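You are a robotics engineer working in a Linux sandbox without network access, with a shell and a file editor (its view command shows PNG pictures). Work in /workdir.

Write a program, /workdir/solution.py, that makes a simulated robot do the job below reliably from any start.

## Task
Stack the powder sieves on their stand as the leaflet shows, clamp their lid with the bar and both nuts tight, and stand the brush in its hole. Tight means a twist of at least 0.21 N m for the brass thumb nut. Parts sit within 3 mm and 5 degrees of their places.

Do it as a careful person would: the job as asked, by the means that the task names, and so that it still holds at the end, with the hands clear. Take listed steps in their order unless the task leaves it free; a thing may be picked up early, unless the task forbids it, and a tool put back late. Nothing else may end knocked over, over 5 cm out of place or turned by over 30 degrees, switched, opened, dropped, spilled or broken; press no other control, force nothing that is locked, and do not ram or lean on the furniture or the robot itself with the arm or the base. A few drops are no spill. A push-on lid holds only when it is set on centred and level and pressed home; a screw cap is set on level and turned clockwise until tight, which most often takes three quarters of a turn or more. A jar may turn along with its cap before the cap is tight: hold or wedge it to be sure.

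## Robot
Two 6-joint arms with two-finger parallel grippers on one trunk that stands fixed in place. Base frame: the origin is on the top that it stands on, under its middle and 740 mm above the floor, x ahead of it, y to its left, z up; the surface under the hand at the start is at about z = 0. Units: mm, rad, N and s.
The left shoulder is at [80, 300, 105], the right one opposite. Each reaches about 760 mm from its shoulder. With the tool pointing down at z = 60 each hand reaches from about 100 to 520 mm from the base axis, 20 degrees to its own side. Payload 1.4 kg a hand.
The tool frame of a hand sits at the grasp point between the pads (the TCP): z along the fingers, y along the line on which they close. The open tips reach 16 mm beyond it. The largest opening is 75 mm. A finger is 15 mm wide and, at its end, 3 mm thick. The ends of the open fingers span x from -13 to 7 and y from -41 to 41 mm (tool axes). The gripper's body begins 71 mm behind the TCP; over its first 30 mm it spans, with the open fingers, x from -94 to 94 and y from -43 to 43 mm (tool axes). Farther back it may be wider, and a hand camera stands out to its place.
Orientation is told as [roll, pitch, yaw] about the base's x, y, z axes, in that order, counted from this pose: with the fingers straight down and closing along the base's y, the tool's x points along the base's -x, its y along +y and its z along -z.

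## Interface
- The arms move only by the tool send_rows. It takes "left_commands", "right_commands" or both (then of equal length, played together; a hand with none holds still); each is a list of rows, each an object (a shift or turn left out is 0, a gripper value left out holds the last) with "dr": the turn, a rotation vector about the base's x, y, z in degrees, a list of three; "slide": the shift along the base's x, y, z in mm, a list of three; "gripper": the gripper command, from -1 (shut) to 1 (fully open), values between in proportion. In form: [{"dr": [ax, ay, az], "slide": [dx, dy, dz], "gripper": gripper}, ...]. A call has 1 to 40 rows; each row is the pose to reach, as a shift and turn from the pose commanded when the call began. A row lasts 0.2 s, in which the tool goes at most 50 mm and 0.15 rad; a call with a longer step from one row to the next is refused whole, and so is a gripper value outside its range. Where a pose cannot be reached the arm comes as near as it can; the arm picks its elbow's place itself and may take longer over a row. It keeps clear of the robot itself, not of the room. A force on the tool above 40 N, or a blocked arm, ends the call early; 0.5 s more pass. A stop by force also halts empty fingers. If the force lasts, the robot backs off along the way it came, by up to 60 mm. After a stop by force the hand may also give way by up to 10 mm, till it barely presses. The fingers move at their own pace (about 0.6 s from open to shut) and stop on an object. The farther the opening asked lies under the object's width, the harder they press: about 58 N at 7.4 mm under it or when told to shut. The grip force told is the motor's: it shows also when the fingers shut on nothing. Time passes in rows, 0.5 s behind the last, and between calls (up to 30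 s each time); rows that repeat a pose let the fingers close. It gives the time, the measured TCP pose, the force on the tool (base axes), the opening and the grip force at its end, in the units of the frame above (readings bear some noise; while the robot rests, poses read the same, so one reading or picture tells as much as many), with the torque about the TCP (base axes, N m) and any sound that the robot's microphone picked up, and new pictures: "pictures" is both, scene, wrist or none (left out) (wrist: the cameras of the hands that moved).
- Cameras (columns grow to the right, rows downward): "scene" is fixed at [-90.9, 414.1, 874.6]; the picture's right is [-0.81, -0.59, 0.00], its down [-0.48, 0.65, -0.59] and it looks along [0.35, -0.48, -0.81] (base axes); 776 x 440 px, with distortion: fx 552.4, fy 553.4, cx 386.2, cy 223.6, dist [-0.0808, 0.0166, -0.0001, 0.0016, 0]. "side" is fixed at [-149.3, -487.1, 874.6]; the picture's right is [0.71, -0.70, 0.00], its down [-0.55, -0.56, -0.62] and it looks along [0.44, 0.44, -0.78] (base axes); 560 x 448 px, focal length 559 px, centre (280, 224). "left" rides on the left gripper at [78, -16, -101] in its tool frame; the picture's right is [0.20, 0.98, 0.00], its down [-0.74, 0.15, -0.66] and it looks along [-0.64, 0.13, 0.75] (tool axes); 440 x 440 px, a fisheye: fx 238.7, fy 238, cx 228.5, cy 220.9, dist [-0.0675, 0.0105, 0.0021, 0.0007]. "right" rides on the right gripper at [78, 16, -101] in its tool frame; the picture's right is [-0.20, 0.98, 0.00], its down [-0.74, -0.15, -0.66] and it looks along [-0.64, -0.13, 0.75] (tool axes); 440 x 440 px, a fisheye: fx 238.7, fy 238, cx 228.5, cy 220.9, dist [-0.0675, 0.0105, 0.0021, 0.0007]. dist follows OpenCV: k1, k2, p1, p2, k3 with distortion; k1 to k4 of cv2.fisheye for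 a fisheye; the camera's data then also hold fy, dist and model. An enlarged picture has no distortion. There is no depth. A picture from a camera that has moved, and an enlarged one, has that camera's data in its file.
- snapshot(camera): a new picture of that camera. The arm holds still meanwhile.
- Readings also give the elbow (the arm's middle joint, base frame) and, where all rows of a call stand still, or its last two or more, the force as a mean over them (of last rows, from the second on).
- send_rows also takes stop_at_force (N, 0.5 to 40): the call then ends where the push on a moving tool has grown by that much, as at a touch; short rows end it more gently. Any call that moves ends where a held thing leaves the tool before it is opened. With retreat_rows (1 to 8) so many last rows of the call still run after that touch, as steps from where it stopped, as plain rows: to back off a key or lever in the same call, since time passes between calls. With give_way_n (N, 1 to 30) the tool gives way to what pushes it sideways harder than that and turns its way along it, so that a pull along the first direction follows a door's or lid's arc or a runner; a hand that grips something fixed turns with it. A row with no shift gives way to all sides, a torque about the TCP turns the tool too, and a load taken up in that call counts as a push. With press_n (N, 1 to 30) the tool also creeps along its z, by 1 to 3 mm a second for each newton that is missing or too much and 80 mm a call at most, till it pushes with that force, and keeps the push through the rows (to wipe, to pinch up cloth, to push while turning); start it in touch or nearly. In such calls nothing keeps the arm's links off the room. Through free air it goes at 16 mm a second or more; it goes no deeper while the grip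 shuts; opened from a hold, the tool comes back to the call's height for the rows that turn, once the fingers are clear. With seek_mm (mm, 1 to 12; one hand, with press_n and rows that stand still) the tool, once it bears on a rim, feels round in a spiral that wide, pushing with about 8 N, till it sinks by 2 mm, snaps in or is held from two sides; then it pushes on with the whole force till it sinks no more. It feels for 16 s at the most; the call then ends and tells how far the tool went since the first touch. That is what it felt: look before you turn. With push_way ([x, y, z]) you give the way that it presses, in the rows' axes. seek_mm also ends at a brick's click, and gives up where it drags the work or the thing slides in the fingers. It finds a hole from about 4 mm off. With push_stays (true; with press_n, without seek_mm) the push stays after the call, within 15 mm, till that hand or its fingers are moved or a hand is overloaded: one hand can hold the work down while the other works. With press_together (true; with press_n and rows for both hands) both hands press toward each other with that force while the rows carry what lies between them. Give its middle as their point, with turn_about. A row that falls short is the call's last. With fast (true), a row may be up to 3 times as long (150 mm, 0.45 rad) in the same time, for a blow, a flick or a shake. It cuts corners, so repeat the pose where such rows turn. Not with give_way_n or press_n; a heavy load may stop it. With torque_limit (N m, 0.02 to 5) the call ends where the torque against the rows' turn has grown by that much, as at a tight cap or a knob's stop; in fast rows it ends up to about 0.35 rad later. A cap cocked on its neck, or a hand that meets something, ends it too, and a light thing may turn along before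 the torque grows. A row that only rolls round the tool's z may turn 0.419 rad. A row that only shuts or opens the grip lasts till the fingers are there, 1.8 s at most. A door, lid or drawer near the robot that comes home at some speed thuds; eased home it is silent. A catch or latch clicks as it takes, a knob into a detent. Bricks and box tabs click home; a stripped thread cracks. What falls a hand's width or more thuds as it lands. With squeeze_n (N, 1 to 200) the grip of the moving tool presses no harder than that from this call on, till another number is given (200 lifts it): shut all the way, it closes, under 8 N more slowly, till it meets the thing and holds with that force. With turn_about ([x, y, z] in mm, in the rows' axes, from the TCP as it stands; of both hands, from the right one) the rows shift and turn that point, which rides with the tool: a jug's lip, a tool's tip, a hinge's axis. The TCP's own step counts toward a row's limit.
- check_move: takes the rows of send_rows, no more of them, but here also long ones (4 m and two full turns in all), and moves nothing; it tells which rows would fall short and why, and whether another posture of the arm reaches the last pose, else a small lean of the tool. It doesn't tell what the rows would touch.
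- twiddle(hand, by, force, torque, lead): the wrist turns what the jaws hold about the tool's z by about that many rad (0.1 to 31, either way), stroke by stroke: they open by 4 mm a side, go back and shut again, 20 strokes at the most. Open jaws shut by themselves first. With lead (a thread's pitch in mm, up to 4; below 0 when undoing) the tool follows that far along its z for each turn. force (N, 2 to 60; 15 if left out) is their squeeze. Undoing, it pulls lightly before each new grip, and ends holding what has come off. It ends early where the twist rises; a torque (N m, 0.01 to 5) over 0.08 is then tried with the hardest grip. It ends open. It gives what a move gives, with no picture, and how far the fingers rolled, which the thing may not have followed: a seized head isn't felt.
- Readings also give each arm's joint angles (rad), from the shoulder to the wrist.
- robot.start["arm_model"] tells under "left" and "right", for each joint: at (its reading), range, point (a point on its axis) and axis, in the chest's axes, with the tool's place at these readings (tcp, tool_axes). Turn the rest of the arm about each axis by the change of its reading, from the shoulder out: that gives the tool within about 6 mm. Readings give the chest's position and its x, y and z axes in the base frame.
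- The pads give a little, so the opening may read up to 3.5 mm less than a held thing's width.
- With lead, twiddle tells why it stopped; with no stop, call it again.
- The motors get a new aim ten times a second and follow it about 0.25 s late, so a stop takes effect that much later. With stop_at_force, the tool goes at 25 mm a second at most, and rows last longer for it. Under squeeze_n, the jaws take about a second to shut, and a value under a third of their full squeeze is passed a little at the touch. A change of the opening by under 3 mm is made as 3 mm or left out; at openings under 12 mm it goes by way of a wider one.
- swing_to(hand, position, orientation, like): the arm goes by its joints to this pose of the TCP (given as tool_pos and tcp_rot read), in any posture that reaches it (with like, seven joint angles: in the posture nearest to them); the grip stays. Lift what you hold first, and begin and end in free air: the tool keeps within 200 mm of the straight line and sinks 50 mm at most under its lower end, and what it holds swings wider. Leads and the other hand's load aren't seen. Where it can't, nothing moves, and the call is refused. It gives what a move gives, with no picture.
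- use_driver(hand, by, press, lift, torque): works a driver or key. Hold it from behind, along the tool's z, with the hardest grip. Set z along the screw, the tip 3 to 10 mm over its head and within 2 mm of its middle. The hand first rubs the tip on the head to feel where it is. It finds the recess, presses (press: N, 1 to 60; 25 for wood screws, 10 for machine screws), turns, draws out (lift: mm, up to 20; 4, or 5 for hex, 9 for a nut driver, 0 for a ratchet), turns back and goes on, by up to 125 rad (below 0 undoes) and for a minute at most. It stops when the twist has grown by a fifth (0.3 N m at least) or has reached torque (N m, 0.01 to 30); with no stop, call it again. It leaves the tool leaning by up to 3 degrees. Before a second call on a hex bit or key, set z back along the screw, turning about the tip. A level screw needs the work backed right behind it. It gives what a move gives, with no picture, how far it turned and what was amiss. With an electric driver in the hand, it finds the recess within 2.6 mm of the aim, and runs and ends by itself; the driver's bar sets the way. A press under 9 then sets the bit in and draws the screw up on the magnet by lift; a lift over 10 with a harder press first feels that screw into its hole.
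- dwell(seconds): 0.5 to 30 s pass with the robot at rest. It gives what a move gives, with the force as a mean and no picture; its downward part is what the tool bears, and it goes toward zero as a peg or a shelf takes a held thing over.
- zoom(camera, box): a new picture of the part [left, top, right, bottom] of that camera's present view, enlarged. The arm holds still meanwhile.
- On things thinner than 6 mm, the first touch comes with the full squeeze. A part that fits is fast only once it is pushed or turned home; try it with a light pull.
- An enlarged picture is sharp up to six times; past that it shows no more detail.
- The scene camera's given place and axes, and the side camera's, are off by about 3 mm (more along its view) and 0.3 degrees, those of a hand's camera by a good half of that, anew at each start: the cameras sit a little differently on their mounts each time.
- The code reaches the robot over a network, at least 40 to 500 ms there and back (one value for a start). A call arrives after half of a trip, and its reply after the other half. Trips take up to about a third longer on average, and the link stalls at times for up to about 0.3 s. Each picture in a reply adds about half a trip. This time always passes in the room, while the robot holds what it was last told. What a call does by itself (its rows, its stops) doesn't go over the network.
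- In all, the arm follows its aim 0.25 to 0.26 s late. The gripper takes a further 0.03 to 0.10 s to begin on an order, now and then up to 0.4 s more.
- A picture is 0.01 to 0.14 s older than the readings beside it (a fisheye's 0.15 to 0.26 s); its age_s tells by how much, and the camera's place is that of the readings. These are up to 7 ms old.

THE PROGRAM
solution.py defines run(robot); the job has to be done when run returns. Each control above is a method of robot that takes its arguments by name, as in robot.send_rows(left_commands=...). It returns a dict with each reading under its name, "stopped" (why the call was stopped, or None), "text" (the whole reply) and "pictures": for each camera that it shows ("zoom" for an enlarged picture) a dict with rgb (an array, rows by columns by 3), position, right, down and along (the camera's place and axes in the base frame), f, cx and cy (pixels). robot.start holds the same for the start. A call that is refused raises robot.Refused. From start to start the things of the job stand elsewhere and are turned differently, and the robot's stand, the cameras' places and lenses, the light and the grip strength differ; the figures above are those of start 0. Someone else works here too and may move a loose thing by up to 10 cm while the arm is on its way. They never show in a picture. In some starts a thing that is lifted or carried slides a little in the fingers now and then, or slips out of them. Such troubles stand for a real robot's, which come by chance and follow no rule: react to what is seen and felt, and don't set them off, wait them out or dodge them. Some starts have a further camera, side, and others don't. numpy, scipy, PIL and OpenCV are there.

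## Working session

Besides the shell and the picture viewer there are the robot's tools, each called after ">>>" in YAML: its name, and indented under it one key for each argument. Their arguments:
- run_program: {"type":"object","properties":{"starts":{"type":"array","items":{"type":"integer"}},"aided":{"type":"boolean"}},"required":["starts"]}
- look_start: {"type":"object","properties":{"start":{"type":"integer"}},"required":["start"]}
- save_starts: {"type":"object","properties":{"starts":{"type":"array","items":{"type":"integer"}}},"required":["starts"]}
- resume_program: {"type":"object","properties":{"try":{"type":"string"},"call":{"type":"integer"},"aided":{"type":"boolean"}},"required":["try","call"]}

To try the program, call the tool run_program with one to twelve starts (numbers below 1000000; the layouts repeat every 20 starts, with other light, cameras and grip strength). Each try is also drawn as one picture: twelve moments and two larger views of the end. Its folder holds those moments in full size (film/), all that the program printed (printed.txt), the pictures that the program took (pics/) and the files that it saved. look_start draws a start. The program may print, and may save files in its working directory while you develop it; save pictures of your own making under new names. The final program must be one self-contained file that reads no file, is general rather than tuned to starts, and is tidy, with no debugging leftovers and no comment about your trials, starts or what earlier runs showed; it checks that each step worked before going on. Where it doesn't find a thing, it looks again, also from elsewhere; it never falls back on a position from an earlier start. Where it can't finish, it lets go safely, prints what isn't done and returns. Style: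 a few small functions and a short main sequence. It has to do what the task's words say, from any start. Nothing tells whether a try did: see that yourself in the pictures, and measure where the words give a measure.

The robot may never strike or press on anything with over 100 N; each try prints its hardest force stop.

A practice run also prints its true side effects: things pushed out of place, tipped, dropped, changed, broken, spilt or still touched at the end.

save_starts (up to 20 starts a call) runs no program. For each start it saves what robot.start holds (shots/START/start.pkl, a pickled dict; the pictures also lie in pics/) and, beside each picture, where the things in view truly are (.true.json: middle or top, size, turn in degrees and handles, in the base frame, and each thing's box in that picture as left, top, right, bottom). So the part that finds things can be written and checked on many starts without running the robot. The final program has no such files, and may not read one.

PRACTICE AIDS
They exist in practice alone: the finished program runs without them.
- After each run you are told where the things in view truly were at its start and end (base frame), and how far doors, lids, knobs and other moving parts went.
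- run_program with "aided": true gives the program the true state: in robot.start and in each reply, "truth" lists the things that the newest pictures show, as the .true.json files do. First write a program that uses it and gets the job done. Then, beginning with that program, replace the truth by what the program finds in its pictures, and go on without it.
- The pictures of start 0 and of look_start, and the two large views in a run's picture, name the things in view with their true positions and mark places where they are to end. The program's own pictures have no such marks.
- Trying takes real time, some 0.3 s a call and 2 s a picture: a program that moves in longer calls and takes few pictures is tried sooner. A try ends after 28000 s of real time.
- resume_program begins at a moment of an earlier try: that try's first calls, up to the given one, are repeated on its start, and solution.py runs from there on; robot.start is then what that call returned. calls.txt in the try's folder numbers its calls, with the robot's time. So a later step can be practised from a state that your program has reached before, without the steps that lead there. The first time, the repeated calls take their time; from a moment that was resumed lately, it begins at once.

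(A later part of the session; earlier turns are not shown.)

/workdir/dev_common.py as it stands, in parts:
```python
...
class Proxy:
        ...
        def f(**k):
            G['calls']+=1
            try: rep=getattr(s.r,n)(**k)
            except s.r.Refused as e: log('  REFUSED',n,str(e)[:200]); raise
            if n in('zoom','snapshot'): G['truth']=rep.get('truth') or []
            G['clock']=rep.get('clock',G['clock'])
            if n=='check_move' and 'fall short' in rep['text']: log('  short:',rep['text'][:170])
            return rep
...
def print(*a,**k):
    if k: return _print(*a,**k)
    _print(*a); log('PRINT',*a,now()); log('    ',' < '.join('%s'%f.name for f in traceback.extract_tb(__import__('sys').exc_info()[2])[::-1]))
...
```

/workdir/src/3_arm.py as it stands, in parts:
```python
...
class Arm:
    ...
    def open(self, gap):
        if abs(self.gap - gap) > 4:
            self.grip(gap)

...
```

>>> run_program:
  starts: [2,3,8,9,10,13,15,16,18,4,7,5]
  aided: true

```text
start 2: the program ran to its end; ended at 2808 s after 1676 calls; force stops 0; side effects: none; picture: runs/034_start2/film.png
truly, at the start (base frame, mm): steel sieve pan middle [208.0, -171.0, 25.0], turned 29.0 degrees; white powder sieve middle [155.0, 148.0, 13.0], turned 101.0 degrees; blue powder sieve middle [335.0, -288.0, 25.0], turned -66.0 degrees; yellow powder sieve middle [361.0, 337.0, 21.0], turned -82.0 degrees; green powder sieve middle [340.0, -160.0, 25.0], turned -90.0 degrees; red powder sieve middle [230.0, 269.0, 25.0], turned 81.0 degrees; black powder sieve middle [441.0, 20.0, 25.0], turned 86.0 degrees; sieve lid middle [181.0, -320.0, 20.0], turned -70.0 degrees; clamp bar middle [420.0, 220.0, 28.0], turned -90.0 degrees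; sieve brush middle [420.0, -258.0, 61.0], turned -90.0 degrees; brass thumb nut middle [402.0, -124.0, 20.0], turned 89.0 degrees; brass thumb nut middle [493.0, -53.0, 20.0], turned -63.0 degrees; cream work board middle [350.0, 10.0, 17.0], turned -90.0 degrees; sieve stand middle [280.0, 10.0, 117.0], turned -90.0 degrees; divider middle [315.0, -600.0, 34.0], turned 0.0 degrees; slotted block middle [315.0, -600.0, 10.0], turned 0.0 degrees
truly, at the end (base frame, mm): steel sieve pan middle [280.0, 25.0, 47.0], turned -60.0 degrees; white powder sieve middle [280.0, 26.0, 67.0], turned 58.0 degrees; blue powder sieve middle [280.0, 25.0, 87.0], turned -92.0 degrees; yellow powder sieve middle [281.0, 25.0, 107.0], turned -127.0 degrees; green powder sieve middle [281.0, 26.0, 127.0], turned -76.0 degrees; red powder sieve middle [281.0, 25.0, 147.0], turned 20.0 degrees; black powder sieve middle [281.0, 25.0, 167.0], turned 43.0 degrees; sieve lid middle [281.0, 25.0, 187.0], turned -176.0 degrees; clamp bar middle [280.0, 24.0, 204.0], turned -90.0 degrees; sieve brush middle [420.0, -258.0, 61.0], turned -90.0 degrees; brass thumb nut middle [402.0, -124.0, 20.0], turned 89.0 degrees; brass thumb nut middle [493.0, -53.0, 20.0], turned -63.0 degrees; sieve stand middle [280.0, 10.0, 117.0], turned -90.0 degrees; cream work board middle [350.0, 10.0, 17.0], turned -90.0 degrees; divider middle [315.0, -600.0, 34.0], turned 0.0 degrees; slotted block middle [315.0, -600.0, 10.0], turned 0.0 degrees
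bar: a part is not where it was expected
bar: not found: bar
bar: not found: bar
bar: not found: bar
bar: not found: bar
bar: not found: bar
CRASH le "solution.py", line 1307, in command
    if G['clock']>G.get('limit',2800): raise SystemError('watchdog')
                                       ^^^^^^^^^^^^^^^^^^^^^^^^^^^^^
SystemError: watchdog

start 3: the program ran to its end; ended at 1755 s after 1297 calls; force stops 0; side effects: none; picture: runs/034_start3/film.png
truly, at the start (base frame, mm): steel sieve pan middle [156.0, -41.0, 13.0], turned 163.0 degrees; white powder sieve middle [295.0, 137.0, 25.0], turned -133.0 degrees; blue powder sieve middle [481.0, -315.0, 25.0], turned -155.0 degrees; yellow powder sieve middle [338.0, 268.0, 25.0], turned -168.0 degrees; green powder sieve middle [318.0, -195.0, 25.0], turned -109.0 degrees; red powder sieve middle [203.0, 267.0, 25.0], turned 48.0 degrees; black powder sieve middle [456.0, 43.0, 25.0], turned -159.0 degrees; sieve lid middle [158.0, -250.0, 13.0], turned -100.0 degrees; clamp bar middle [420.0, 170.0, 28.0], turned -90.0 degrees; sieve brush middle [420.0, -308.0, 61.0], turned -90.0 degrees; brass thumb nut middle [425.0, -77.0, 20.0], turned 149.0 degrees; brass thumb nut middle [452.0, -187.0, 20.0], turned 49.0 degrees; cream work board middle [350.0, -40.0, 17.0], turned -90.0 degrees; sieve stand middle [280.0, -40.0, 117.0], turned -90.0 degrees; leaflet middle [629.0, -40.0, 133.0], turned -89.0 degrees; divider middle [315.0, -650.0, 34.0], turned 0.0 degrees
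truly, at the end (base frame, mm): steel sieve pan middle [279.0, -23.0, 47.0], turned -62.0 degrees; white powder sieve middle [279.0, -23.0, 67.0], turned -151.0 degrees; blue powder sieve middle [279.0, -24.0, 87.0], turned -63.0 degrees; yellow powder sieve middle [280.0, -23.0, 107.0], turned -109.0 degrees; green powder sieve middle [280.0, -23.0, 127.0], turned -123.0 degrees; red powder sieve middle [280.0, -23.0, 147.0], turned 92.0 degrees; black powder sieve middle [280.0, -23.0, 167.0], turned 154.0 degrees; sieve lid middle [280.0, -23.0, 187.0], turned -101.0 degrees; clamp bar middle [278.0, -24.0, 204.0], turned -92.0 degrees; sieve brush middle [255.0, -110.0, 67.0], turned -91.0 degrees; brass thumb nut middle [280.0, 31.0, 216.0], turned 146.0 degrees; brass thumb nut middle [277.0, -79.0, 216.0], turned 57.0 degrees; divider middle [315.0, -650.0, 34.0], turned 0.0 degrees; slotted block middle [315.0, -650.0, 10.0], turned 0.0 degrees; sieve stand middle [278.0, -39.0, 117.0], turned -91.0 degrees; cream work board middle [350.0, -40.0, 17.0], turned -90.0 degrees
pan: a part is not where it was expected

start 8: the program ran to its end; ended at 1734 s after 1324 calls; force stops 0; side effects: none; picture: runs/034_start8/film.png
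truly, at the start (base frame, mm): steel sieve pan middle [302.0, -86.0, 25.0], turned 70.0 degrees; white powder sieve middle [207.0, 384.0, 22.0], turned 158.0 degrees; blue powder sieve middle [341.0, -226.0, 25.0], turned -42.0 degrees; yellow powder sieve middle [317.0, 390.0, 20.0], turned -93.0 degrees; green powder sieve middle [453.0, 54.0, 25.0], turned 28.0 degrees; red powder sieve middle [166.0, 280.0, 19.0], turned -71.0 degrees; black powder sieve middle [340.0, 230.0, 25.0], turned -90.0 degrees; sieve lid middle [207.0, -208.0, 25.0], turned -15.0 degrees; clamp bar middle [420.0, 270.0, 28.0], turned -90.0 degrees; sieve brush middle [420.0, -208.0, 61.0], turned -90.0 degrees; brass thumb nut middle [428.0, 121.0, 20.0], turned 94.0 degrees; brass thumb nut middle [385.0, 15.0, 20.0], turned 98.0 degrees; cream work board middle [350.0, 60.0, 17.0], turned -90.0 degrees; sieve stand middle [280.0, 60.0, 117.0], turned -90.0 degrees; divider middle [315.0, -550.0, 34.0], turned 0.0 degrees; slotted block middle [315.0, -550.0, 10.0], turned 0.0 degrees
truly, at the end (base frame, mm): steel sieve pan middle [277.0, 77.0, 47.0], turned 67.0 degrees; white powder sieve middle [278.0, 77.0, 67.0], turned 108.0 degrees; blue powder sieve middle [278.0, 77.0, 87.0], turned -120.0 degrees; yellow powder sieve middle [277.0, 78.0, 107.0], turned -22.0 degrees; green powder sieve middle [277.0, 77.0, 127.0], turned -3.0 degrees; red powder sieve middle [277.0, 77.0, 147.0], turned 147.0 degrees; black powder sieve middle [276.0, 77.0, 167.0], turned -92.0 degrees; sieve lid middle [276.0, 76.0, 187.0], turned -32.0 degrees; clamp bar middle [277.0, 76.0, 204.0], turned -93.0 degrees; sieve brush middle [252.0, -11.0, 67.0], turned -108.0 degrees; brass thumb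 nut middle [280.0, 132.0, 216.0], turned 71.0 degrees; brass thumb nut middle [275.0, 22.0, 216.0], turned 27.0 degrees; divider middle [315.0, -550.0, 34.0], turned 0.0 degrees; slotted block middle [315.0, -550.0, 10.0], turned 0.0 degrees; sieve stand middle [277.0, 62.0, 117.0], turned -92.0 degrees; cream work board middle [350.0, 60.0, 17.0], turned -90.0 degrees

start 9: the program ran to its end; ended at 1716 s after 1290 calls; force stops 0; side effects: none; picture: runs/034_start9/film.png
truly, at the start (base frame, mm): steel sieve pan middle [207.0, -146.0, 25.0], turned -7.0 degrees; white powder sieve middle [162.0, -25.0, 13.0], turned 172.0 degrees; blue powder sieve middle [495.0, -298.0, 25.0], turned 24.0 degrees; yellow powder sieve middle [330.0, 311.0, 25.0], turned -4.0 degrees; green powder sieve middle [345.0, -179.0, 25.0], turned 8.0 degrees; red powder sieve middle [196.0, 336.0, 21.0], turned 31.0 degrees; black powder sieve middle [437.0, 76.0, 25.0], turned 139.0 degrees; sieve lid middle [159.0, -256.0, 13.0], turned 154.0 degrees; clamp bar middle [420.0, 220.0, 28.0], turned -90.0 degrees; sieve brush middle [420.0, -258.0, 61.0], turned -90.0 degrees; brass thumb nut middle [399.0, -81.0, 20.0], turned -77.0 degrees; brass thumb nut middle [361.0, -12.0, 20.0], turned -127.0 degrees; cream work board middle [350.0, 10.0, 17.0], turned -90.0 degrees; sieve stand middle [280.0, 10.0, 117.0], turned -90.0 degrees; divider middle [315.0, -600.0, 34.0], turned 0.0 degrees; slotted block middle [315.0, -600.0, 10.0], turned 0.0 degrees
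truly, at the end (base frame, mm): steel sieve pan middle [278.0, 26.0, 47.0], turned -84.0 degrees; white powder sieve middle [278.0, 25.0, 67.0], turned 171.0 degrees; blue powder sieve middle [278.0, 26.0, 87.0], turned -54.0 degrees; yellow powder sieve middle [278.0, 27.0, 107.0], turned 58.0 degrees; green powder sieve middle [278.0, 26.0, 127.0], turned -8.0 degrees; red powder sieve middle [279.0, 27.0, 147.0], turned -148.0 degrees; black powder sieve middle [279.0, 28.0, 167.0], turned 48.0 degrees; sieve lid middle [280.0, 27.0, 187.0], turned -88.0 degrees; clamp bar middle [279.0, 26.0, 204.0], turned -92.0 degrees; sieve brush middle [253.0, -60.0, 67.0], turned -77.0 degrees; brass thumb nut middle [277.0, -29.0, 216.0], turned -107.0 degrees; brass thumb nut middle [280.0, 81.0, 216.0], turned 161.0 degrees; divider middle [315.0, -600.0, 34.0], turned 0.0 degrees; slotted block middle [315.0, -600.0, 10.0], turned 0.0 degrees; sieve stand middle [278.0, 11.0, 117.0], turned -92.0 degrees

start 10: the program ran to its end; ended at 2256 s after 1334 calls; force stops 0; side effects: none; picture: runs/034_start10/film.png
truly, at the start (base frame, mm): steel sieve pan middle [175.0, -140.0, 20.0], turned 175.0 degrees; white powder sieve middle [283.0, 191.0, 25.0], turned -117.0 degrees; blue powder sieve middle [335.0, -313.0, 22.0], turned -126.0 degrees; yellow powder sieve middle [343.0, 341.0, 20.0], turned -49.0 degrees; green powder sieve middle [412.0, -31.0, 25.0], turned 69.0 degrees; red powder sieve middle [163.0, 96.0, 16.0], turned 141.0 degrees; black powder sieve middle [383.0, 59.0, 25.0], turned 115.0 degrees; sieve lid middle [273.0, -174.0, 25.0], turned -103.0 degrees; clamp bar middle [420.0, 220.0, 28.0], turned -90.0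 degrees; sieve brush middle [420.0, -258.0, 61.0], turned -90.0 degrees; brass thumb nut middle [492.0, -167.0, 20.0], turned 158.0 degrees; brass thumb nut middle [374.0, -156.0, 20.0], turned 123.0 degrees; cream work board middle [350.0, 10.0, 17.0], turned -90.0 degrees; sieve stand middle [280.0, 10.0, 117.0], turned -90.0 degrees; divider middle [315.0, -600.0, 34.0], turned 0.0 degrees; slotted block middle [315.0, -600.0, 10.0], turned 0.0 degrees
truly, at the end (base frame, mm): steel sieve pan middle [280.0, 25.0, 47.0], turned 55.0 degrees; white powder sieve middle [280.0, 25.0, 67.0], turned -162.0 degrees; blue powder sieve middle [280.0, 25.0, 87.0], turned -61.0 degrees; yellow powder sieve middle [281.0, 25.0, 107.0], turned 21.0 degrees; green powder sieve middle [281.0, 26.0, 127.0], turned 112.0 degrees; red powder sieve middle [282.0, 26.0, 147.0], turned -118.0 degrees; black powder sieve middle [282.0, 26.0, 167.0], turned 172.0 degrees; sieve lid middle [282.0, 27.0, 187.0], turned -179.0 degrees; clamp bar middle [280.0, 24.0, 204.0], turned -90.0 degrees; sieve brush middle [258.0, -63.0, 67.0], turned -74.0 degrees; brass thumb nut middle [280.0, 80.0, 216.0], turned 130.0 degrees; brass thumb nut middle [280.0, -30.0, 216.0], turned 71.0 degrees; divider middle [315.0, -600.0, 34.0], turned 0.0 degrees; slotted block middle [315.0, -600.0, 10.0], turned 0.0 degrees; sieve stand middle [280.0, 10.0, 117.0], turned -90.0 degrees

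start 13: the program ran to its end; ended at 1959 s after 1304 calls; force stops 0; side effects: none; picture: runs/034_start13/film.png
truly, at the start (base frame, mm): steel sieve pan middle [166.0, -113.0, 19.0], turned 39.0 degrees; white powder sieve middle [157.0, 56.0, 13.0], turned -148.0 degrees; blue powder sieve middle [331.0, -220.0, 25.0], turned -24.0 degrees; yellow powder sieve middle [317.0, 382.0, 23.0], turned -73.0 degrees; green powder sieve middle [439.0, 54.0, 25.0], turned 151.0 degrees; red powder sieve middle [205.0, 348.0, 25.0], turned -90.0 degrees; black powder sieve middle [340.0, 230.0, 25.0], turned -90.0 degrees; sieve lid middle [282.0, -93.0, 25.0], turned -55.0 degrees; clamp bar middle [420.0, 270.0, 28.0], turned -90.0 degrees; sieve brush middle [420.0, -208.0, 61.0], turned -90.0 degrees; brass thumb nut middle [363.0, -42.0, 20.0], turned -171.0 degrees; brass thumb nut middle [415.0, -27.0, 20.0], turned 141.0 degrees; cream work board middle [350.0, 60.0, 17.0], turned -90.0 degrees; sieve stand middle [280.0, 60.0, 117.0], turned -90.0 degrees; divider middle [315.0, -550.0, 34.0], turned 0.0 degrees; slotted block middle [315.0, -550.0, 10.0], turned 0.0 degrees
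truly, at the end (base frame, mm): steel sieve pan middle [276.0, 79.0, 47.0], turned -130.0 degrees; white powder sieve middle [276.0, 78.0, 67.0], turned 165.0 degrees; blue powder sieve middle [275.0, 79.0, 87.0], turned 46.0 degrees; yellow powder sieve middle [275.0, 78.0, 107.0], turned -125.0 degrees; green powder sieve middle [275.0, 79.0, 127.0], turned -138.0 degrees; red powder sieve middle [274.0, 79.0, 147.0], turned -65.0 degrees; black powder sieve middle [275.0, 78.0, 167.0], turned -95.0 degrees; sieve lid middle [275.0, 78.0, 187.0], turned -90.0 degrees; clamp bar middle [276.0, 78.0, 204.0], turned -95.0 degrees; sieve brush middle [247.0, -7.0, 67.0], turned -79.0 degrees; brass thumb nut middle [271.0, 24.0, 216.0], turned -152.0 degrees; brass thumb nut middle [280.0, 133.0, 216.0], turned 117.0 degrees; divider middle [315.0, -550.0, 34.0], turned 0.0 degrees; slotted block middle [315.0, -550.0, 10.0], turned 0.0 degrees; sieve stand middle [274.0, 64.0, 117.0], turned -95.0 degrees; cream work board middle [350.0, 60.0, 17.0], turned -90.0 degrees

start 15: the program ran to its end; ended at 1603 s after 1263 calls; force stops 0; side effects: none; picture: runs/034_start15/film.png
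truly, at the start (base frame, mm): steel sieve pan middle [178.0, -77.0, 21.0], turned -58.0 degrees; white powder sieve middle [250.0, 80.0, 25.0], turned -90.0 degrees; blue powder sieve middle [363.0, -359.0, 25.0], turned -69.0 degrees; yellow powder sieve middle [356.0, 188.0, 25.0], turned -99.0 degrees; green powder sieve middle [378.0, -245.0, 25.0], turned -179.0 degrees; red powder sieve middle [152.0, 121.0, 13.0], turned 131.0 degrees; black powder sieve middle [340.0, 80.0, 25.0], turned -90.0 degrees; sieve lid middle [257.0, -293.0, 25.0], turned 47.0 degrees; clamp bar middle [420.0, 120.0, 28.0], turned -90.0 degrees; sieve brush middle [420.0, -358.0, 61.0], turned -90.0 degrees; brass thumb nut middle [472.0, -230.0, 20.0], turned -35.0 degrees; brass thumb nut middle [383.0, -120.0, 20.0], turned 18.0 degrees; cream work board middle [350.0, -90.0, 17.0], turned -90.0 degrees; sieve stand middle [280.0, -90.0, 117.0], turned -90.0 degrees; leaflet middle [622.0, -90.0, 133.0], turned -90.0 degrees; folded grey t-shirt middle [397.0, 683.0, 31.0], turned 1.0 degrees
truly, at the end (base frame, mm): steel sieve pan middle [280.0, -74.0, 47.0], turned 80.0 degrees; white powder sieve middle [280.0, -75.0, 67.0], turned -105.0 degrees; blue powder sieve middle [280.0, -74.0, 87.0], turned -65.0 degrees; yellow powder sieve middle [281.0, -74.0, 107.0], turned -40.0 degrees; green powder sieve middle [281.0, -74.0, 127.0], turned -100.0 degrees; red powder sieve middle [281.0, -74.0, 147.0], turned 99.0 degrees; black powder sieve middle [280.0, -74.0, 167.0], turned -46.0 degrees; sieve lid middle [281.0, -73.0, 187.0], turned 121.0 degrees; clamp bar middle [280.0, -75.0, 204.0], turned -91.0 degrees; sieve brush middle [257.0, -162.0, 67.0], turned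 -92.0 degrees; brass thumb nut middle [279.0, -129.0, 216.0], turned 57.0 degrees; brass thumb nut middle [280.0, -19.0, 216.0], turned -34.0 degrees; sieve stand middle [279.0, -89.0, 117.0], turned -91.0 degrees; folded grey t-shirt middle [397.0, 683.0, 31.0], turned 1.0 degrees; cream work board middle [350.0, -90.0, 17.0], turned -90.0 degrees; divider middle [315.0, -700.0, 34.0], turned 0.0 degrees

start 16: the program ran to its end; ended at 2057 s after 1317 calls; force stops 0; side effects: none; picture: runs/034_start16/film.png
truly, at the start (base frame, mm): steel sieve pan middle [239.0, 60.0, 25.0], turned 169.0 degrees; white powder sieve middle [165.0, 147.0, 19.0], turned -141.0 degrees; blue powder sieve middle [437.0, -420.0, 20.0], turned -162.0 degrees; yellow powder sieve middle [350.0, 199.0, 25.0], turned -117.0 degrees; green powder sieve middle [411.0, -194.0, 25.0], turned 35.0 degrees; red powder sieve middle [250.0, 170.0, 25.0], turned -90.0 degrees; black powder sieve middle [329.0, 66.0, 25.0], turned 130.0 degrees; sieve lid middle [204.0, -412.0, 23.0], turned 74.0 degrees; clamp bar middle [420.0, 120.0, 28.0], turned -90.0 degrees; sieve brush middle [420.0, -358.0, 61.0], turned -90.0 degrees; brass thumb nut middle [434.0, -67.0, 20.0], turned 14.0 degrees; brass thumb nut middle [422.0, -269.0, 20.0], turned 22.0 degrees; cream work board middle [350.0, -90.0, 17.0], turned -90.0 degrees; sieve stand middle [280.0, -90.0, 117.0], turned -90.0 degrees; leaflet middle [622.0, -108.0, 133.0], turned -90.0 degrees; folded grey t-shirt middle [397.0, 683.0, 31.0], turned 1.0 degrees
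truly, at the end (base frame, mm): steel sieve pan middle [281.0, -74.0, 47.0], turned 140.0 degrees; white powder sieve middle [281.0, -74.0, 67.0], turned 38.0 degrees; blue powder sieve middle [281.0, -74.0, 87.0], turned -72.0 degrees; yellow powder sieve middle [280.0, -74.0, 107.0], turned -132.0 degrees; green powder sieve middle [280.0, -74.0, 127.0], turned 115.0 degrees; red powder sieve middle [280.0, -75.0, 147.0], turned -61.0 degrees; black powder sieve middle [280.0, -76.0, 167.0], turned 115.0 degrees; sieve lid middle [280.0, -75.0, 187.0], turned -178.0 degrees; clamp bar middle [281.0, -75.0, 204.0], turned -91.0 degrees; sieve brush middle [258.0, -162.0, 67.0], turned -90.0 degrees; brass thumb nut middle [281.0, -20.0, 216.0], turned -20.0 degrees; brass thumb nut middle [280.0, -130.0, 216.0], turned 102.0 degrees; sieve stand middle [281.0, -90.0, 117.0], turned -90.0 degrees; cream work board middle [350.0, -90.0, 17.0], turned -90.0 degrees; folded grey t-shirt middle [397.0, 683.0, 31.0], turned 1.0 degrees; divider middle [315.0, -700.0, 34.0], turned 0.0 degrees

start 18: the program ran to its end; ended at 1617 s after 1257 calls; force stops 0; side effects: none; picture: runs/034_start18/film.png
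truly, at the start (base frame, mm): steel sieve pan middle [250.0, -160.0, 25.0], turned -90.0 degrees; white powder sieve middle [218.0, 314.0, 25.0], turned -176.0 degrees; blue powder sieve middle [497.0, -285.0, 25.0], turned 57.0 degrees; yellow powder sieve middle [503.0, 273.0, 25.0], turned 75.0 degrees; green powder sieve middle [369.0, -185.0, 25.0], turned 65.0 degrees; red powder sieve middle [157.0, 165.0, 13.0], turned 135.0 degrees; black powder sieve middle [375.0, -27.0, 25.0], turned -23.0 degrees; sieve lid middle [250.0, -263.0, 25.0], turned -139.0 degrees; clamp bar middle [420.0, 220.0, 28.0], turned -90.0 degrees; sieve brush middle [420.0, -258.0, 61.0], turned -90.0 degrees; brass thumb nut middle [477.0, 102.0, 20.0], turned 110.0 degrees; brass thumb nut middle [493.0, 10.0, 20.0], turned -141.0 degrees; cream work board middle [350.0, 10.0, 17.0], turned -90.0 degrees; sieve stand middle [280.0, 10.0, 117.0], turned -90.0 degrees; divider middle [315.0, -600.0, 34.0], turned 0.0 degrees; slotted block middle [315.0, -600.0, 10.0], turned 0.0 degrees
truly, at the end (base frame, mm): steel sieve pan middle [278.0, 27.0, 47.0], turned -92.0 degrees; white powder sieve middle [278.0, 26.0, 67.0], turned -133.0 degrees; blue powder sieve middle [278.0, 27.0, 87.0], turned 114.0 degrees; yellow powder sieve middle [278.0, 27.0, 107.0], turned -2.0 degrees; green powder sieve middle [278.0, 27.0, 127.0], turned 108.0 degrees; red powder sieve middle [278.0, 27.0, 147.0], turned 89.0 degrees; black powder sieve middle [279.0, 27.0, 167.0], turned 22.0 degrees; sieve lid middle [279.0, 27.0, 187.0], turned -24.0 degrees; clamp bar middle [279.0, 26.0, 204.0], turned -92.0 degrees; sieve brush middle [253.0, -61.0, 67.0], turned -107.0 degrees; brass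 thumb nut middle [280.0, 82.0, 216.0], turned 101.0 degrees; brass thumb nut middle [276.0, -28.0, 216.0], turned 56.0 degrees; divider middle [315.0, -600.0, 34.0], turned 0.0 degrees; slotted block middle [315.0, -600.0, 10.0], turned 0.0 degrees; sieve stand middle [278.0, 12.0, 117.0], turned -92.0 degrees
lid: a part is not where it was expected
right nut: a part is not where it was expected

start 4: the program ran to its end; ended at 1986 s after 1362 calls; force stops 0; side effects: none; picture: runs/034_start4/film.png
truly, at the start (base frame, mm): steel sieve pan middle [180.0, -223.0, 22.0], turned 68.0 degrees; white powder sieve middle [167.0, 292.0, 19.0], turned -178.0 degrees; blue powder sieve middle [333.0, -320.0, 20.0], turned 114.0 degrees; yellow powder sieve middle [346.0, 286.0, 25.0], turned 39.0 degrees; green powder sieve middle [353.0, -196.0, 25.0], turned -113.0 degrees; red powder sieve middle [160.0, -22.0, 13.0], turned 31.0 degrees; black powder sieve middle [340.0, 180.0, 25.0], turned -90.0 degrees; sieve lid middle [188.0, -317.0, 21.0], turned 161.0 degrees; clamp bar middle [420.0, 220.0, 28.0], turned -90.0 degrees; sieve brush middle [417.0, -260.0, 61.0], turned -94.0 degrees; brass thumb nut middle [466.0, 1.0, 20.0], turned -47.0 degrees; brass thumb nut middle [436.0, 111.0, 20.0], turned -154.0 degrees; cream work board middle [350.0, 10.0, 17.0], turned -90.0 degrees; sieve stand middle [280.0, 10.0, 117.0], turned -90.0 degrees; divider middle [315.0, -600.0, 34.0], turned 0.0 degrees; slotted block middle [315.0, -600.0, 10.0], turned 0.0 degrees
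truly, at the end (base frame, mm): steel sieve pan middle [276.0, 28.0, 47.0], turned 18.0 degrees; white powder sieve middle [276.0, 28.0, 67.0], turned 152.0 degrees; blue powder sieve middle [276.0, 29.0, 87.0], turned 34.0 degrees; yellow powder sieve middle [276.0, 28.0, 107.0], turned 94.0 degrees; green powder sieve middle [276.0, 28.0, 127.0], turned 123.0 degrees; red powder sieve middle [275.0, 29.0, 147.0], turned 58.0 degrees; black powder sieve middle [276.0, 28.0, 167.0], turned -79.0 degrees; sieve lid middle [275.0, 29.0, 187.0], turned -38.0 degrees; clamp bar middle [276.0, 29.0, 204.0], turned -94.0 degrees; sieve brush middle [248.0, -59.0, 67.0], turned -97.0 degrees; brass thumb nut middle [272.0, -27.0, 216.0], turned -152.0 degrees; brass thumb nut middle [279.0, 83.0, 216.0], turned 161.0 degrees; divider middle [315.0, -600.0, 34.0], turned 0.0 degrees; slotted block middle [315.0, -600.0, 10.0], turned 0.0 degrees; sieve stand middle [275.0, 13.0, 117.0], turned -94.0 degrees
pan: stopped in row 7 (right hand): the held thing left the tool; the commanded pose is now the measured one

start 7: the program ran to its end; ended at 1972 s after 1316 calls; force stops 0; side effects: none; picture: runs/034_start7/film.png
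truly, at the start (base frame, mm): steel sieve pan middle [294.0, -338.0, 25.0], turned 0.0 degrees; white powder sieve middle [154.0, 149.0, 13.0], turned -31.0 degrees; blue powder sieve middle [440.0, -421.0, 20.0], turned 112.0 degrees; yellow powder sieve middle [336.0, 210.0, 25.0], turned 139.0 degrees; green powder sieve middle [340.0, -260.0, 25.0], turned -90.0 degrees; red powder sieve middle [244.0, 109.0, 25.0], turned 15.0 degrees; black powder sieve middle [426.0, -7.0, 25.0], turned -33.0 degrees; sieve lid middle [163.0, -299.0, 16.0], turned -50.0 degrees; clamp bar middle [420.0, 120.0, 28.0], turned -90.0 degrees; sieve brush middle [420.0, -358.0, 61.0], turned -90.0 degrees; brass thumb nut middle [468.0, -119.0, 20.0], turned -83.0 degrees; brass thumb nut middle [362.0, -178.0, 20.0], turned -109.0 degrees; cream work board middle [350.0, -90.0, 17.0], turned -90.0 degrees; sieve stand middle [280.0, -90.0, 117.0], turned -90.0 degrees; leaflet middle [634.0, -93.0, 133.0], turned -90.0 degrees; folded grey t-shirt middle [397.0, 683.0, 31.0], turned 1.0 degrees
truly, at the end (base frame, mm): steel sieve pan middle [281.0, -74.0, 47.0], turned 0.0 degrees; white powder sieve middle [281.0, -74.0, 67.0], turned 12.0 degrees; blue powder sieve middle [281.0, -74.0, 87.0], turned 139.0 degrees; yellow powder sieve middle [281.0, -74.0, 107.0], turned -161.0 degrees; green powder sieve middle [281.0, -75.0, 127.0], turned -91.0 degrees; red powder sieve middle [282.0, -76.0, 147.0], turned -61.0 degrees; black powder sieve middle [282.0, -76.0, 167.0], turned -3.0 degrees; sieve lid middle [282.0, -77.0, 187.0], turned -80.0 degrees; clamp bar middle [280.0, -75.0, 204.0], turned -91.0 degrees; sieve brush middle [258.0, -162.0, 67.0], turned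 -105.0 degrees; brass thumb nut middle [281.0, -19.0, 216.0], turned -110.0 degrees; brass thumb nut middle [280.0, -129.0, 216.0], turned 161.0 degrees; sieve stand middle [281.0, -89.0, 117.0], turned -90.0 degrees; cream work board middle [350.0, -90.0, 17.0], turned -90.0 degrees; divider middle [315.0, -700.0, 34.0], turned 0.0 degrees; folded grey t-shirt middle [397.0, 683.0, 31.0], turned 1.0 degrees

start 5: the program ran to its end; ended at 1582 s after 1214 calls; force stops 0; side effects: none; picture: runs/034_start5/film.png
truly, at the start (base frame, mm): steel sieve pan middle [157.0, -216.0, 13.0], turned 166.0 degrees; white powder sieve middle [284.0, 269.0, 25.0], turned -169.0 degrees; blue powder sieve middle [362.0, -215.0, 25.0], turned 106.0 degrees; yellow powder sieve middle [328.0, 354.0, 25.0], turned -25.0 degrees; green powder sieve middle [340.0, -110.0, 25.0], turned -90.0 degrees; red powder sieve middle [162.0, 304.0, 13.0], turned -97.0 degrees; black powder sieve middle [449.0, 74.0, 25.0], turned -158.0 degrees; sieve lid middle [230.0, -111.0, 25.0], turned -29.0 degrees; clamp bar middle [420.0, 270.0, 28.0], turned -90.0 degrees; sieve brush middle [420.0, -208.0, 61.0], turned -90.0 degrees; brass thumb nut middle [392.0, -36.0, 20.0], turned 117.0 degrees; brass thumb nut middle [470.0, -60.0, 20.0], turned 153.0 degrees; cream work board middle [350.0, 60.0, 17.0], turned -90.0 degrees; sieve stand middle [280.0, 60.0, 117.0], turned -90.0 degrees; divider middle [315.0, -550.0, 34.0], turned 0.0 degrees; slotted block middle [315.0, -550.0, 10.0], turned 0.0 degrees
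truly, at the end (base frame, mm): steel sieve pan middle [280.0, 76.0, 47.0], turned -70.0 degrees; white powder sieve middle [280.0, 76.0, 67.0], turned -150.0 degrees; blue powder sieve middle [280.0, 76.0, 87.0], turned 91.0 degrees; yellow powder sieve middle [280.0, 76.0, 107.0], turned -9.0 degrees; green powder sieve middle [280.0, 76.0, 127.0], turned -45.0 degrees; red powder sieve middle [280.0, 75.0, 147.0], turned 58.0 degrees; black powder sieve middle [280.0, 75.0, 167.0], turned -99.0 degrees; sieve lid middle [280.0, 74.0, 187.0], turned -29.0 degrees; clamp bar middle [280.0, 76.0, 204.0], turned -90.0 degrees; sieve brush middle [257.0, -13.0, 67.0], turned -105.0 degrees; brass thumb nut middle [280.0, 21.0, 216.0], turned 41.0 degrees; brass thumb nut middle [279.0, 131.0, 216.0], turned 147.0 degrees; divider middle [315.0, -550.0, 34.0], turned 0.0 degrees; slotted block middle [315.0, -550.0, 10.0], turned 0.0 degrees; sieve stand middle [280.0, 61.0, 117.0], turned -90.0 degrees; cream work board middle [350.0, 60.0, 17.0], turned -90.0 degrees
```

```bash
cd /workdir; mkdir -p bak/src_034; cp src/*.py bak/src_034/
cat > sl.py <<'E'
import sys,re
import numpy as np
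def load(path):
    strokes=[]
    for l in open(path):
        if l.startswith('   shut'): strokes.append([])
        if l.startswith('   step') or l.startswith('   shut'):
            v=re.findall(r'(\w) \[(.*?)\] F\[(.*?)\] M(\S+) (\S+)',l)
            strokes[-1].append([[*map(float,a.split()),*map(float,f.split()),float(m),float(g)] for _,a,f,m,g in v])
        if l.startswith('    peek') and strokes: strokes[-1].append(re.findall(r' y(-?\d+)',l))
    return strokes
if __name__=='__main__':
  for path in sys.argv[2:]:
    S=load(path); n=int(sys.argv[1])
    free=np.array([[s for s in st if not s or not isinstance(s[0],str)][:7] for st in S[:18]]) if len(S)>18 and all(len([s for s in st if s and not isinstance(s[0],str)])==7 for st in S[:18]) else None
    print(path.split('/')[1],len(S),'strokes')
    if free is not None:
        for k in (0,1): print('  free M mean',(100*free[:,:,k,7].mean(0)).round().astype(int),'max',(100*free[:,:,k,7].max(0)).round().astype(int))
    for st in S[-n:]:
        print('   ',' '.join('(%s)'%','.join(s[:3]) if not s or isinstance(s[0],str) else '%d/%d'%(100*s[0][7],100*s[1][7]) for s in st))
E
python3 sl.py 3 runs/034_start{3,8,9,10,13,15,16,18,4,7,5}/log.txt
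```

```text
034_start3 25 strokes
  free M mean [-5 10  9  9 10 10 10] max [ 3 15 13 13 13 13 14]
  free M mean [-4 10 11 10 10 10 10] max [ 4 14 15 14 13 16 14]
    -2/-12 10/7 11/11 10/6 8/8 8/13 9/16
    -8/-8 12/7 11/9 9/7 8/8 10/10 9/14
    3/5 15/13 20/22 37/28 (160,71,-90) 49/48 (146,57,-91)
034_start8 25 strokes
  free M mean [-5  9 11 10 10  9  8] max [10 13 15 14 14 15 11]
  free M mean [-6  9  9 10  9 10  9] max [-1 13 14 16 13 13 14]
    1/-3 8/9 6/5 10/8 9/10 14/10 9/8
    -9/-9 8/12 9/8 7/10 7/6 10/7 9/12
    -10/-3 17/20 27/38 (85,40,-91) 47/49 (71,27,-92)
034_start9 25 strokes
  free M mean [-5  9 10 10 10 10  9] max [ 7 13 13 14 14 12 14]
  free M mean [-5 10 11 12 12 11 10] max [-2 13 14 19 16 16 13]
    -8/-3 10/10 9/10 14/9 8/15 12/15 9/9
    -1/0 9/9 10/10 10/11 11/13 12/13 13/14
    -6/-11 16/21 28/35 (175,-93,-91) 43/54 (161,-107,-92)
034_start10 25 strokes
  free M mean [-4  9 10 10 10 10  9] max [ 4 14 13 14 14 13 15]
  free M mean [-6  9 10 10 10 11  9] max [ 1 13 13 13 15 15 13]
    -7/-10 6/11 11/5 12/8 10/6 10/11 8/8
    -8/-7 11/7 9/11 10/12 11/7 14/10 17/19
    -8/-5 15/23 (145,100,-90) 46/37 (130,86,-90) 46/47 (130,71,-90)
034_start13 25 strokes
  free M mean [-6  9 11 10 11 11  9] max [ 3 13 16 14 16 14 12]
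  free M mean [-5  9 10 10 10 10 10] max [ 3 13 13 12 13 13 13]
    2/-1 11/4 11/7 11/9 8/9 6/12 5/7
    -2/-3 12/8 9/8 11/8 10/11 8/12 16/16
    -12/-10 23/27 (145,-125,-90) 40/32 (131,-140,-90) 56/44 (117,-152,-95)
034_start15 25 strokes
  free M mean [-5  9  9  9 10 10 10] max [ 4 13 13 12 13 14 13]
  free M mean [-4 10 10 11 11 11 10] max [ 6 14 13 13 15 14 16]
    -9/-4 9/10 7/8 9/12 8/10 9/9 13/15
    -7/-3 13/11 10/7 9/7 7/10 9/8 12/13
    -3/-7 14/15 24/16 (-4,85,-90) 34/31 (-19,70,-90) 53/51 (-33,57,-91)
034_start16 25 strokes
  free M mean [-5 10 10  9  9 10 10] max [ 0 15 13 14 13 14 15]
  free M mean [-2  8 10 10 10 12 11] max [ 8 12 14 14 14 16 18]
    -5/5 11/11 7/10 9/14 12/14 7/6 11/11
    3/-2 9/14 7/9 9/9 12/12 12/13 13/13
    -2/-6 23/21 (10,145,-90) 30/27 (-4,130,-90) 55/35 (-19,116,-90) 55/57 (-20,102,-90)
034_start18 25 strokes
  free M mean [-6 10 10 10 11 11  9] max [-1 13 13 14 14 14 12]
  free M mean [-5  9 10 10 11  9  9] max [ 2 12 14 14 13 11 14]
    -11/-3 8/13 (-36,-81,-90) 9/10 8/11 13/9 9/12 9/8
    -11/-4 11/10 7/9 14/14 10/11 11/11 10/10
    -6/-3 14/10 23/19 (130,85,-90) 32/31 (115,70,-90) 49/50 (101,57,-92)
034_start4 25 strokes
  free M mean [-5 10  9 10 10 10 10] max [ 6 13 12 12 14 13 14]
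  free M mean [-6  9 10 10 11 11  9] max [ 3 12 13 13 15 15 13]
    -8/-9 5/7 6/5 10/10 11/9 11/11 8/12
    -10/-12 11/7 9/6 9/7 11/12 15/14 13/13
    -7/-6 27/26 (-170,-125,-91) 37/34 (175,-139,-91) 51/52 (161,-152,-94)
034_start7 25 strokes
  free M mean [-7 11 10 10  9 10 10] max [ 0 16 13 13 13 13 13]
  free M mean [-5 10  9 10 10  9  9] max [ 5 13 14 13 14 13 12]
    -11/-6 13/3 9/11 10/9 11/11 7/11 11/7
    -7/-4 9/5 12/11 11/12 8/6 11/11 12/10
    -1/-8 19/23 (-80,-170,-90) 22/38 (-95,174,-90) 43/54 (-109,161,-90)
034_start5 25 strokes
  free M mean [-4 10 10 11 11 11  8] max [ 6 12 14 14 14 15 12]
  free M mean [-4 10 10 10 10 10 10] max [ 3 14 13 14 14 14 13]
    1/-9 11/9 13/9 11/10 12/13 12/9 11/10
    3/-4 7/11 11/11 16/13 10/12 11/11 10/15
    0/-5 17/18 33/43 (176,41,-90) 35/43 (161,41,-90) 48/43 (147,41,-90)
```

```bash
cd /workdir; awk '/SAVED bar/{f=1} f' runs/034_start2/log.txt | cut -c1-170 | head -60
```

```text
SAVED bar [t893 c728 cpu162 03:47]
 plan bar [138.  197.   23.6] t0 route ('left', (0, 0, 8.5), 35, -89, 2, 20, (-89, 2, 18)) [t893 c729 cpu162 03:47]
   see 210 l bar d [ 2.4  0.1 -2.7  0.2 -0.3 -0.4] 0.75 at [138.2 194.6  20.9] t0 TRUE bar [140. 195.  24.] t0 y-90
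   see 211 l bar d [-2.1  0.1  0.3 -0.5  0.1  0.3] 0.64 at [138.3 196.7  21.2] t0 TRUE bar [140. 195.  24.] t0 y-90
   grip 23.0 59.9 F [-3.6 -0.8 -0.2]
   see 212 l bar d [ 1.   0.3  0.2 -0.2  0.  -0.2] 0.69 at [139.2 196.6  63.8] t1 TRUE bar [141. 195.  65.] t0 y-90
  watch from [-212.5 -101.1  100.9] [t929 c757 cpu166 03:48]
   see 213 l bar d [-0.   0.   0.1  0.4  0.   0. ] 0.66 at [  0.   -0.5 242.8] t1 TRUE bar [  0.   0. 243.] t1 y-90
   see 214 l stand d [ 0.8 -0.8  0.8 -0.4 -0.1 -0.1] 0.68 at [ 0.9 -1.7  0.8] t0 TRUE stand [ 0.   0.  11.5] t0 y-90
  learn left [-0.6 -0.2 -0.7] off [ 0.2  0.3 -0.1  2.1  0.6 -4. ] [ 5.3 -0.7 -1.3]
   see 215 r stand d [ 2.3  0.8  2.3  0.1  0.2 -0.2] 0.73 at [1.9 1.  2.3] t0 TRUE stand [ 0.   0.  11.5] t0 y-90
  learn right [-2.6 -0.9 -2.6] off [-0.9  0.6 -0.3 -0.5 -1.1 -2.2] [-8.1  0.5 -0.7]
   see 216 l bar d [ 0.2 -0.  -0.1  0.  -0.  -0. ] 0.63 at [ -0.1  -0.4 232.5] t0 TRUE bar [  0.   0. 233.] t0 y-90
   see 217 l stand d [ 0.5 -0.6  0.2  0.6  0.4  0.3] 0.72 at [-0.3  0.6  0.2] t1 TRUE stand [ 0.   0.  11.5] t0 y-90
   see 218 r stand d [-0.2 -0.6  0.1 -0.1  0.3 -0.1] 0.74 at [-0.8 -0.9  0.1] t0 TRUE stand [ 0.   0.  11.5] t0 y-90
   see 219 r bar d [ 1.6  1.6 -1.6  1.   1.   1. ] 0.72 at [  0.3  -0.3 230.8] t1 TRUE bar [  0.   0. 233.] t1 y-90
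  fused [ -1.1  -0.5 231.4  -0.1  -0.7 -90.3] TRUE bar [  0.   0. 233.] t1 y-90 F [-2.   0.2 -4. ]
   see 220 l bar d [-1.8 -0.2  0.9 -0.3 -0.1  0.2] 0.62 at [  0.2   1.3 229.3] t0 TRUE bar [  1.   0. 231.] t1 y-90
   see 221 l stand d [-0.2 -0.6 -0.4  0.3  0.2 -0.1] 0.73 at [-0.5 -0.  -0.4] t0 TRUE stand [ 0.   0.  11.5] t0 y-90
   see 222 r stand d [-0.  -0.3 -0.  -0.   0.1  0. ] 0.76 at [-0.2 -0.3 -0. ] t0 TRUE stand [ 0.   0.  11.5] t0 y-90
   see 223 r bar d [ 2.3  1.4 -1.7  1.3  1.2  0.6] 0.74 at [  1.6   0.1 227.9] t1 TRUE bar [  1.   0. 231.] t1 y-90
  fused [  0.5  -0.1 228.4  -0.3  -0.2 -90. ] TRUE bar [  1.   0. 231.] t1 y-90 F [-4.   2.6 -5.2]
   see 224 l bar d [-2.6 -0.4  1.3  0.2 -0.1  0.2] 0.46 at [ -1.5   1.9 199.7] t0 TRUE bar [  0.   0. 200.] t1 y-90
PRINT bar: a part is not where it was expected [t960 c791 cpu170 03:49]
     see < see_load < cross_check < g < put < install < persist
 view 225 left [ 58.3 103.1 240.7] [t978 c804 cpu171 03:49]
   see 226 l stand d [-0.4  1.3  3.1  0.1  0.3 -0. ] 0.54 at [-1.5  1.2 -1.4] t0 TRUE stand [ 0.   0.  11.5] t0 y-90
  stand [0. 0. 0. 0. 0. 0.] [t978 c805 cpu171 03:49]
 view 227 right [-67.2 -42.1 228.7] [t989 c811 cpu172 03:49]
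   see 228 r bar d [ 2.2  1.7 -1.9  0.5 -0.5  0.1] 0.45 at [-35.1   4.7  39.6] t1 TRUE bar [  0.  -1. 200.] t0 y-90
  lost ['bar']
 view 229 left [-23.5 142.6 262.3] [t995 c816 cpu176 03:49]
   see 230 l bar d [-0.5  0.6  3.  -0.3  1.3 -0. ] 0.45 at [-35.9  11.1  41.7] t2 TRUE bar [  0.  -1. 200.] t0 y-90
  lost ['bar']
 view 231 right [ -17.8 -179.8  212.3] [t1009 c822 cpu180 03:50]
  lost ['bar']
 view 232 left [-55.6 358.8 195.8] [t1017 c826 cpu184 03:50]
  lost ['bar']
 view 233 right [   7.8 -262.9  190.1] [t1027 c831 cpu186 03:50]
  lost ['bar']
 view 234 left [ 14.5  98.6 194.7] [t1034 c835 cpu189 03:50]
  lost ['bar']
 view 235 right [  73.  -451.2  247.7] [t1048 c840 cpu193 03:50]
  lost ['bar']
 view 236 left [ -9.  341.6 198.7] [t1056 c844 cpu195 03:50]
  lost ['bar']
 view 237 right [  51.1 -229.4  182.2] [t1062 c848 cpu198 03:51]
  lost ['bar']
 view 238 left [ 31.5 309.3 226.1] [t1068 c852 cpu201 03:51]
  lost ['bar']
 view 239 right [   8.4 -120.1  210.4] [t1073 c856 cpu204 03:51]
  lost ['bar']
 view 240 right [ -32.  -403.9  250.1] [t1080 c860 cpu207 03:51]
  lost ['bar']
 view 241 right [ -11.1 -443.1  176. ] [t1086 c864 cpu210 03:51]
  lost ['bar']
 view 242 left [ 16.  254.1 213.1] [t1097 c869 cpu213 03:51]
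  lost ['bar']
 view 243 right [  -3.4 -109.2  245. ] [t1105 c873 cpu217 03:52]
   see 244 r bar d [ 1.   0.8  4.7 -1.   0.1  0. ] 0.39 at [-37.2 -40.4  44.7] t1 TRUE bar [  0.  -1. 200.] t0 y-90
```

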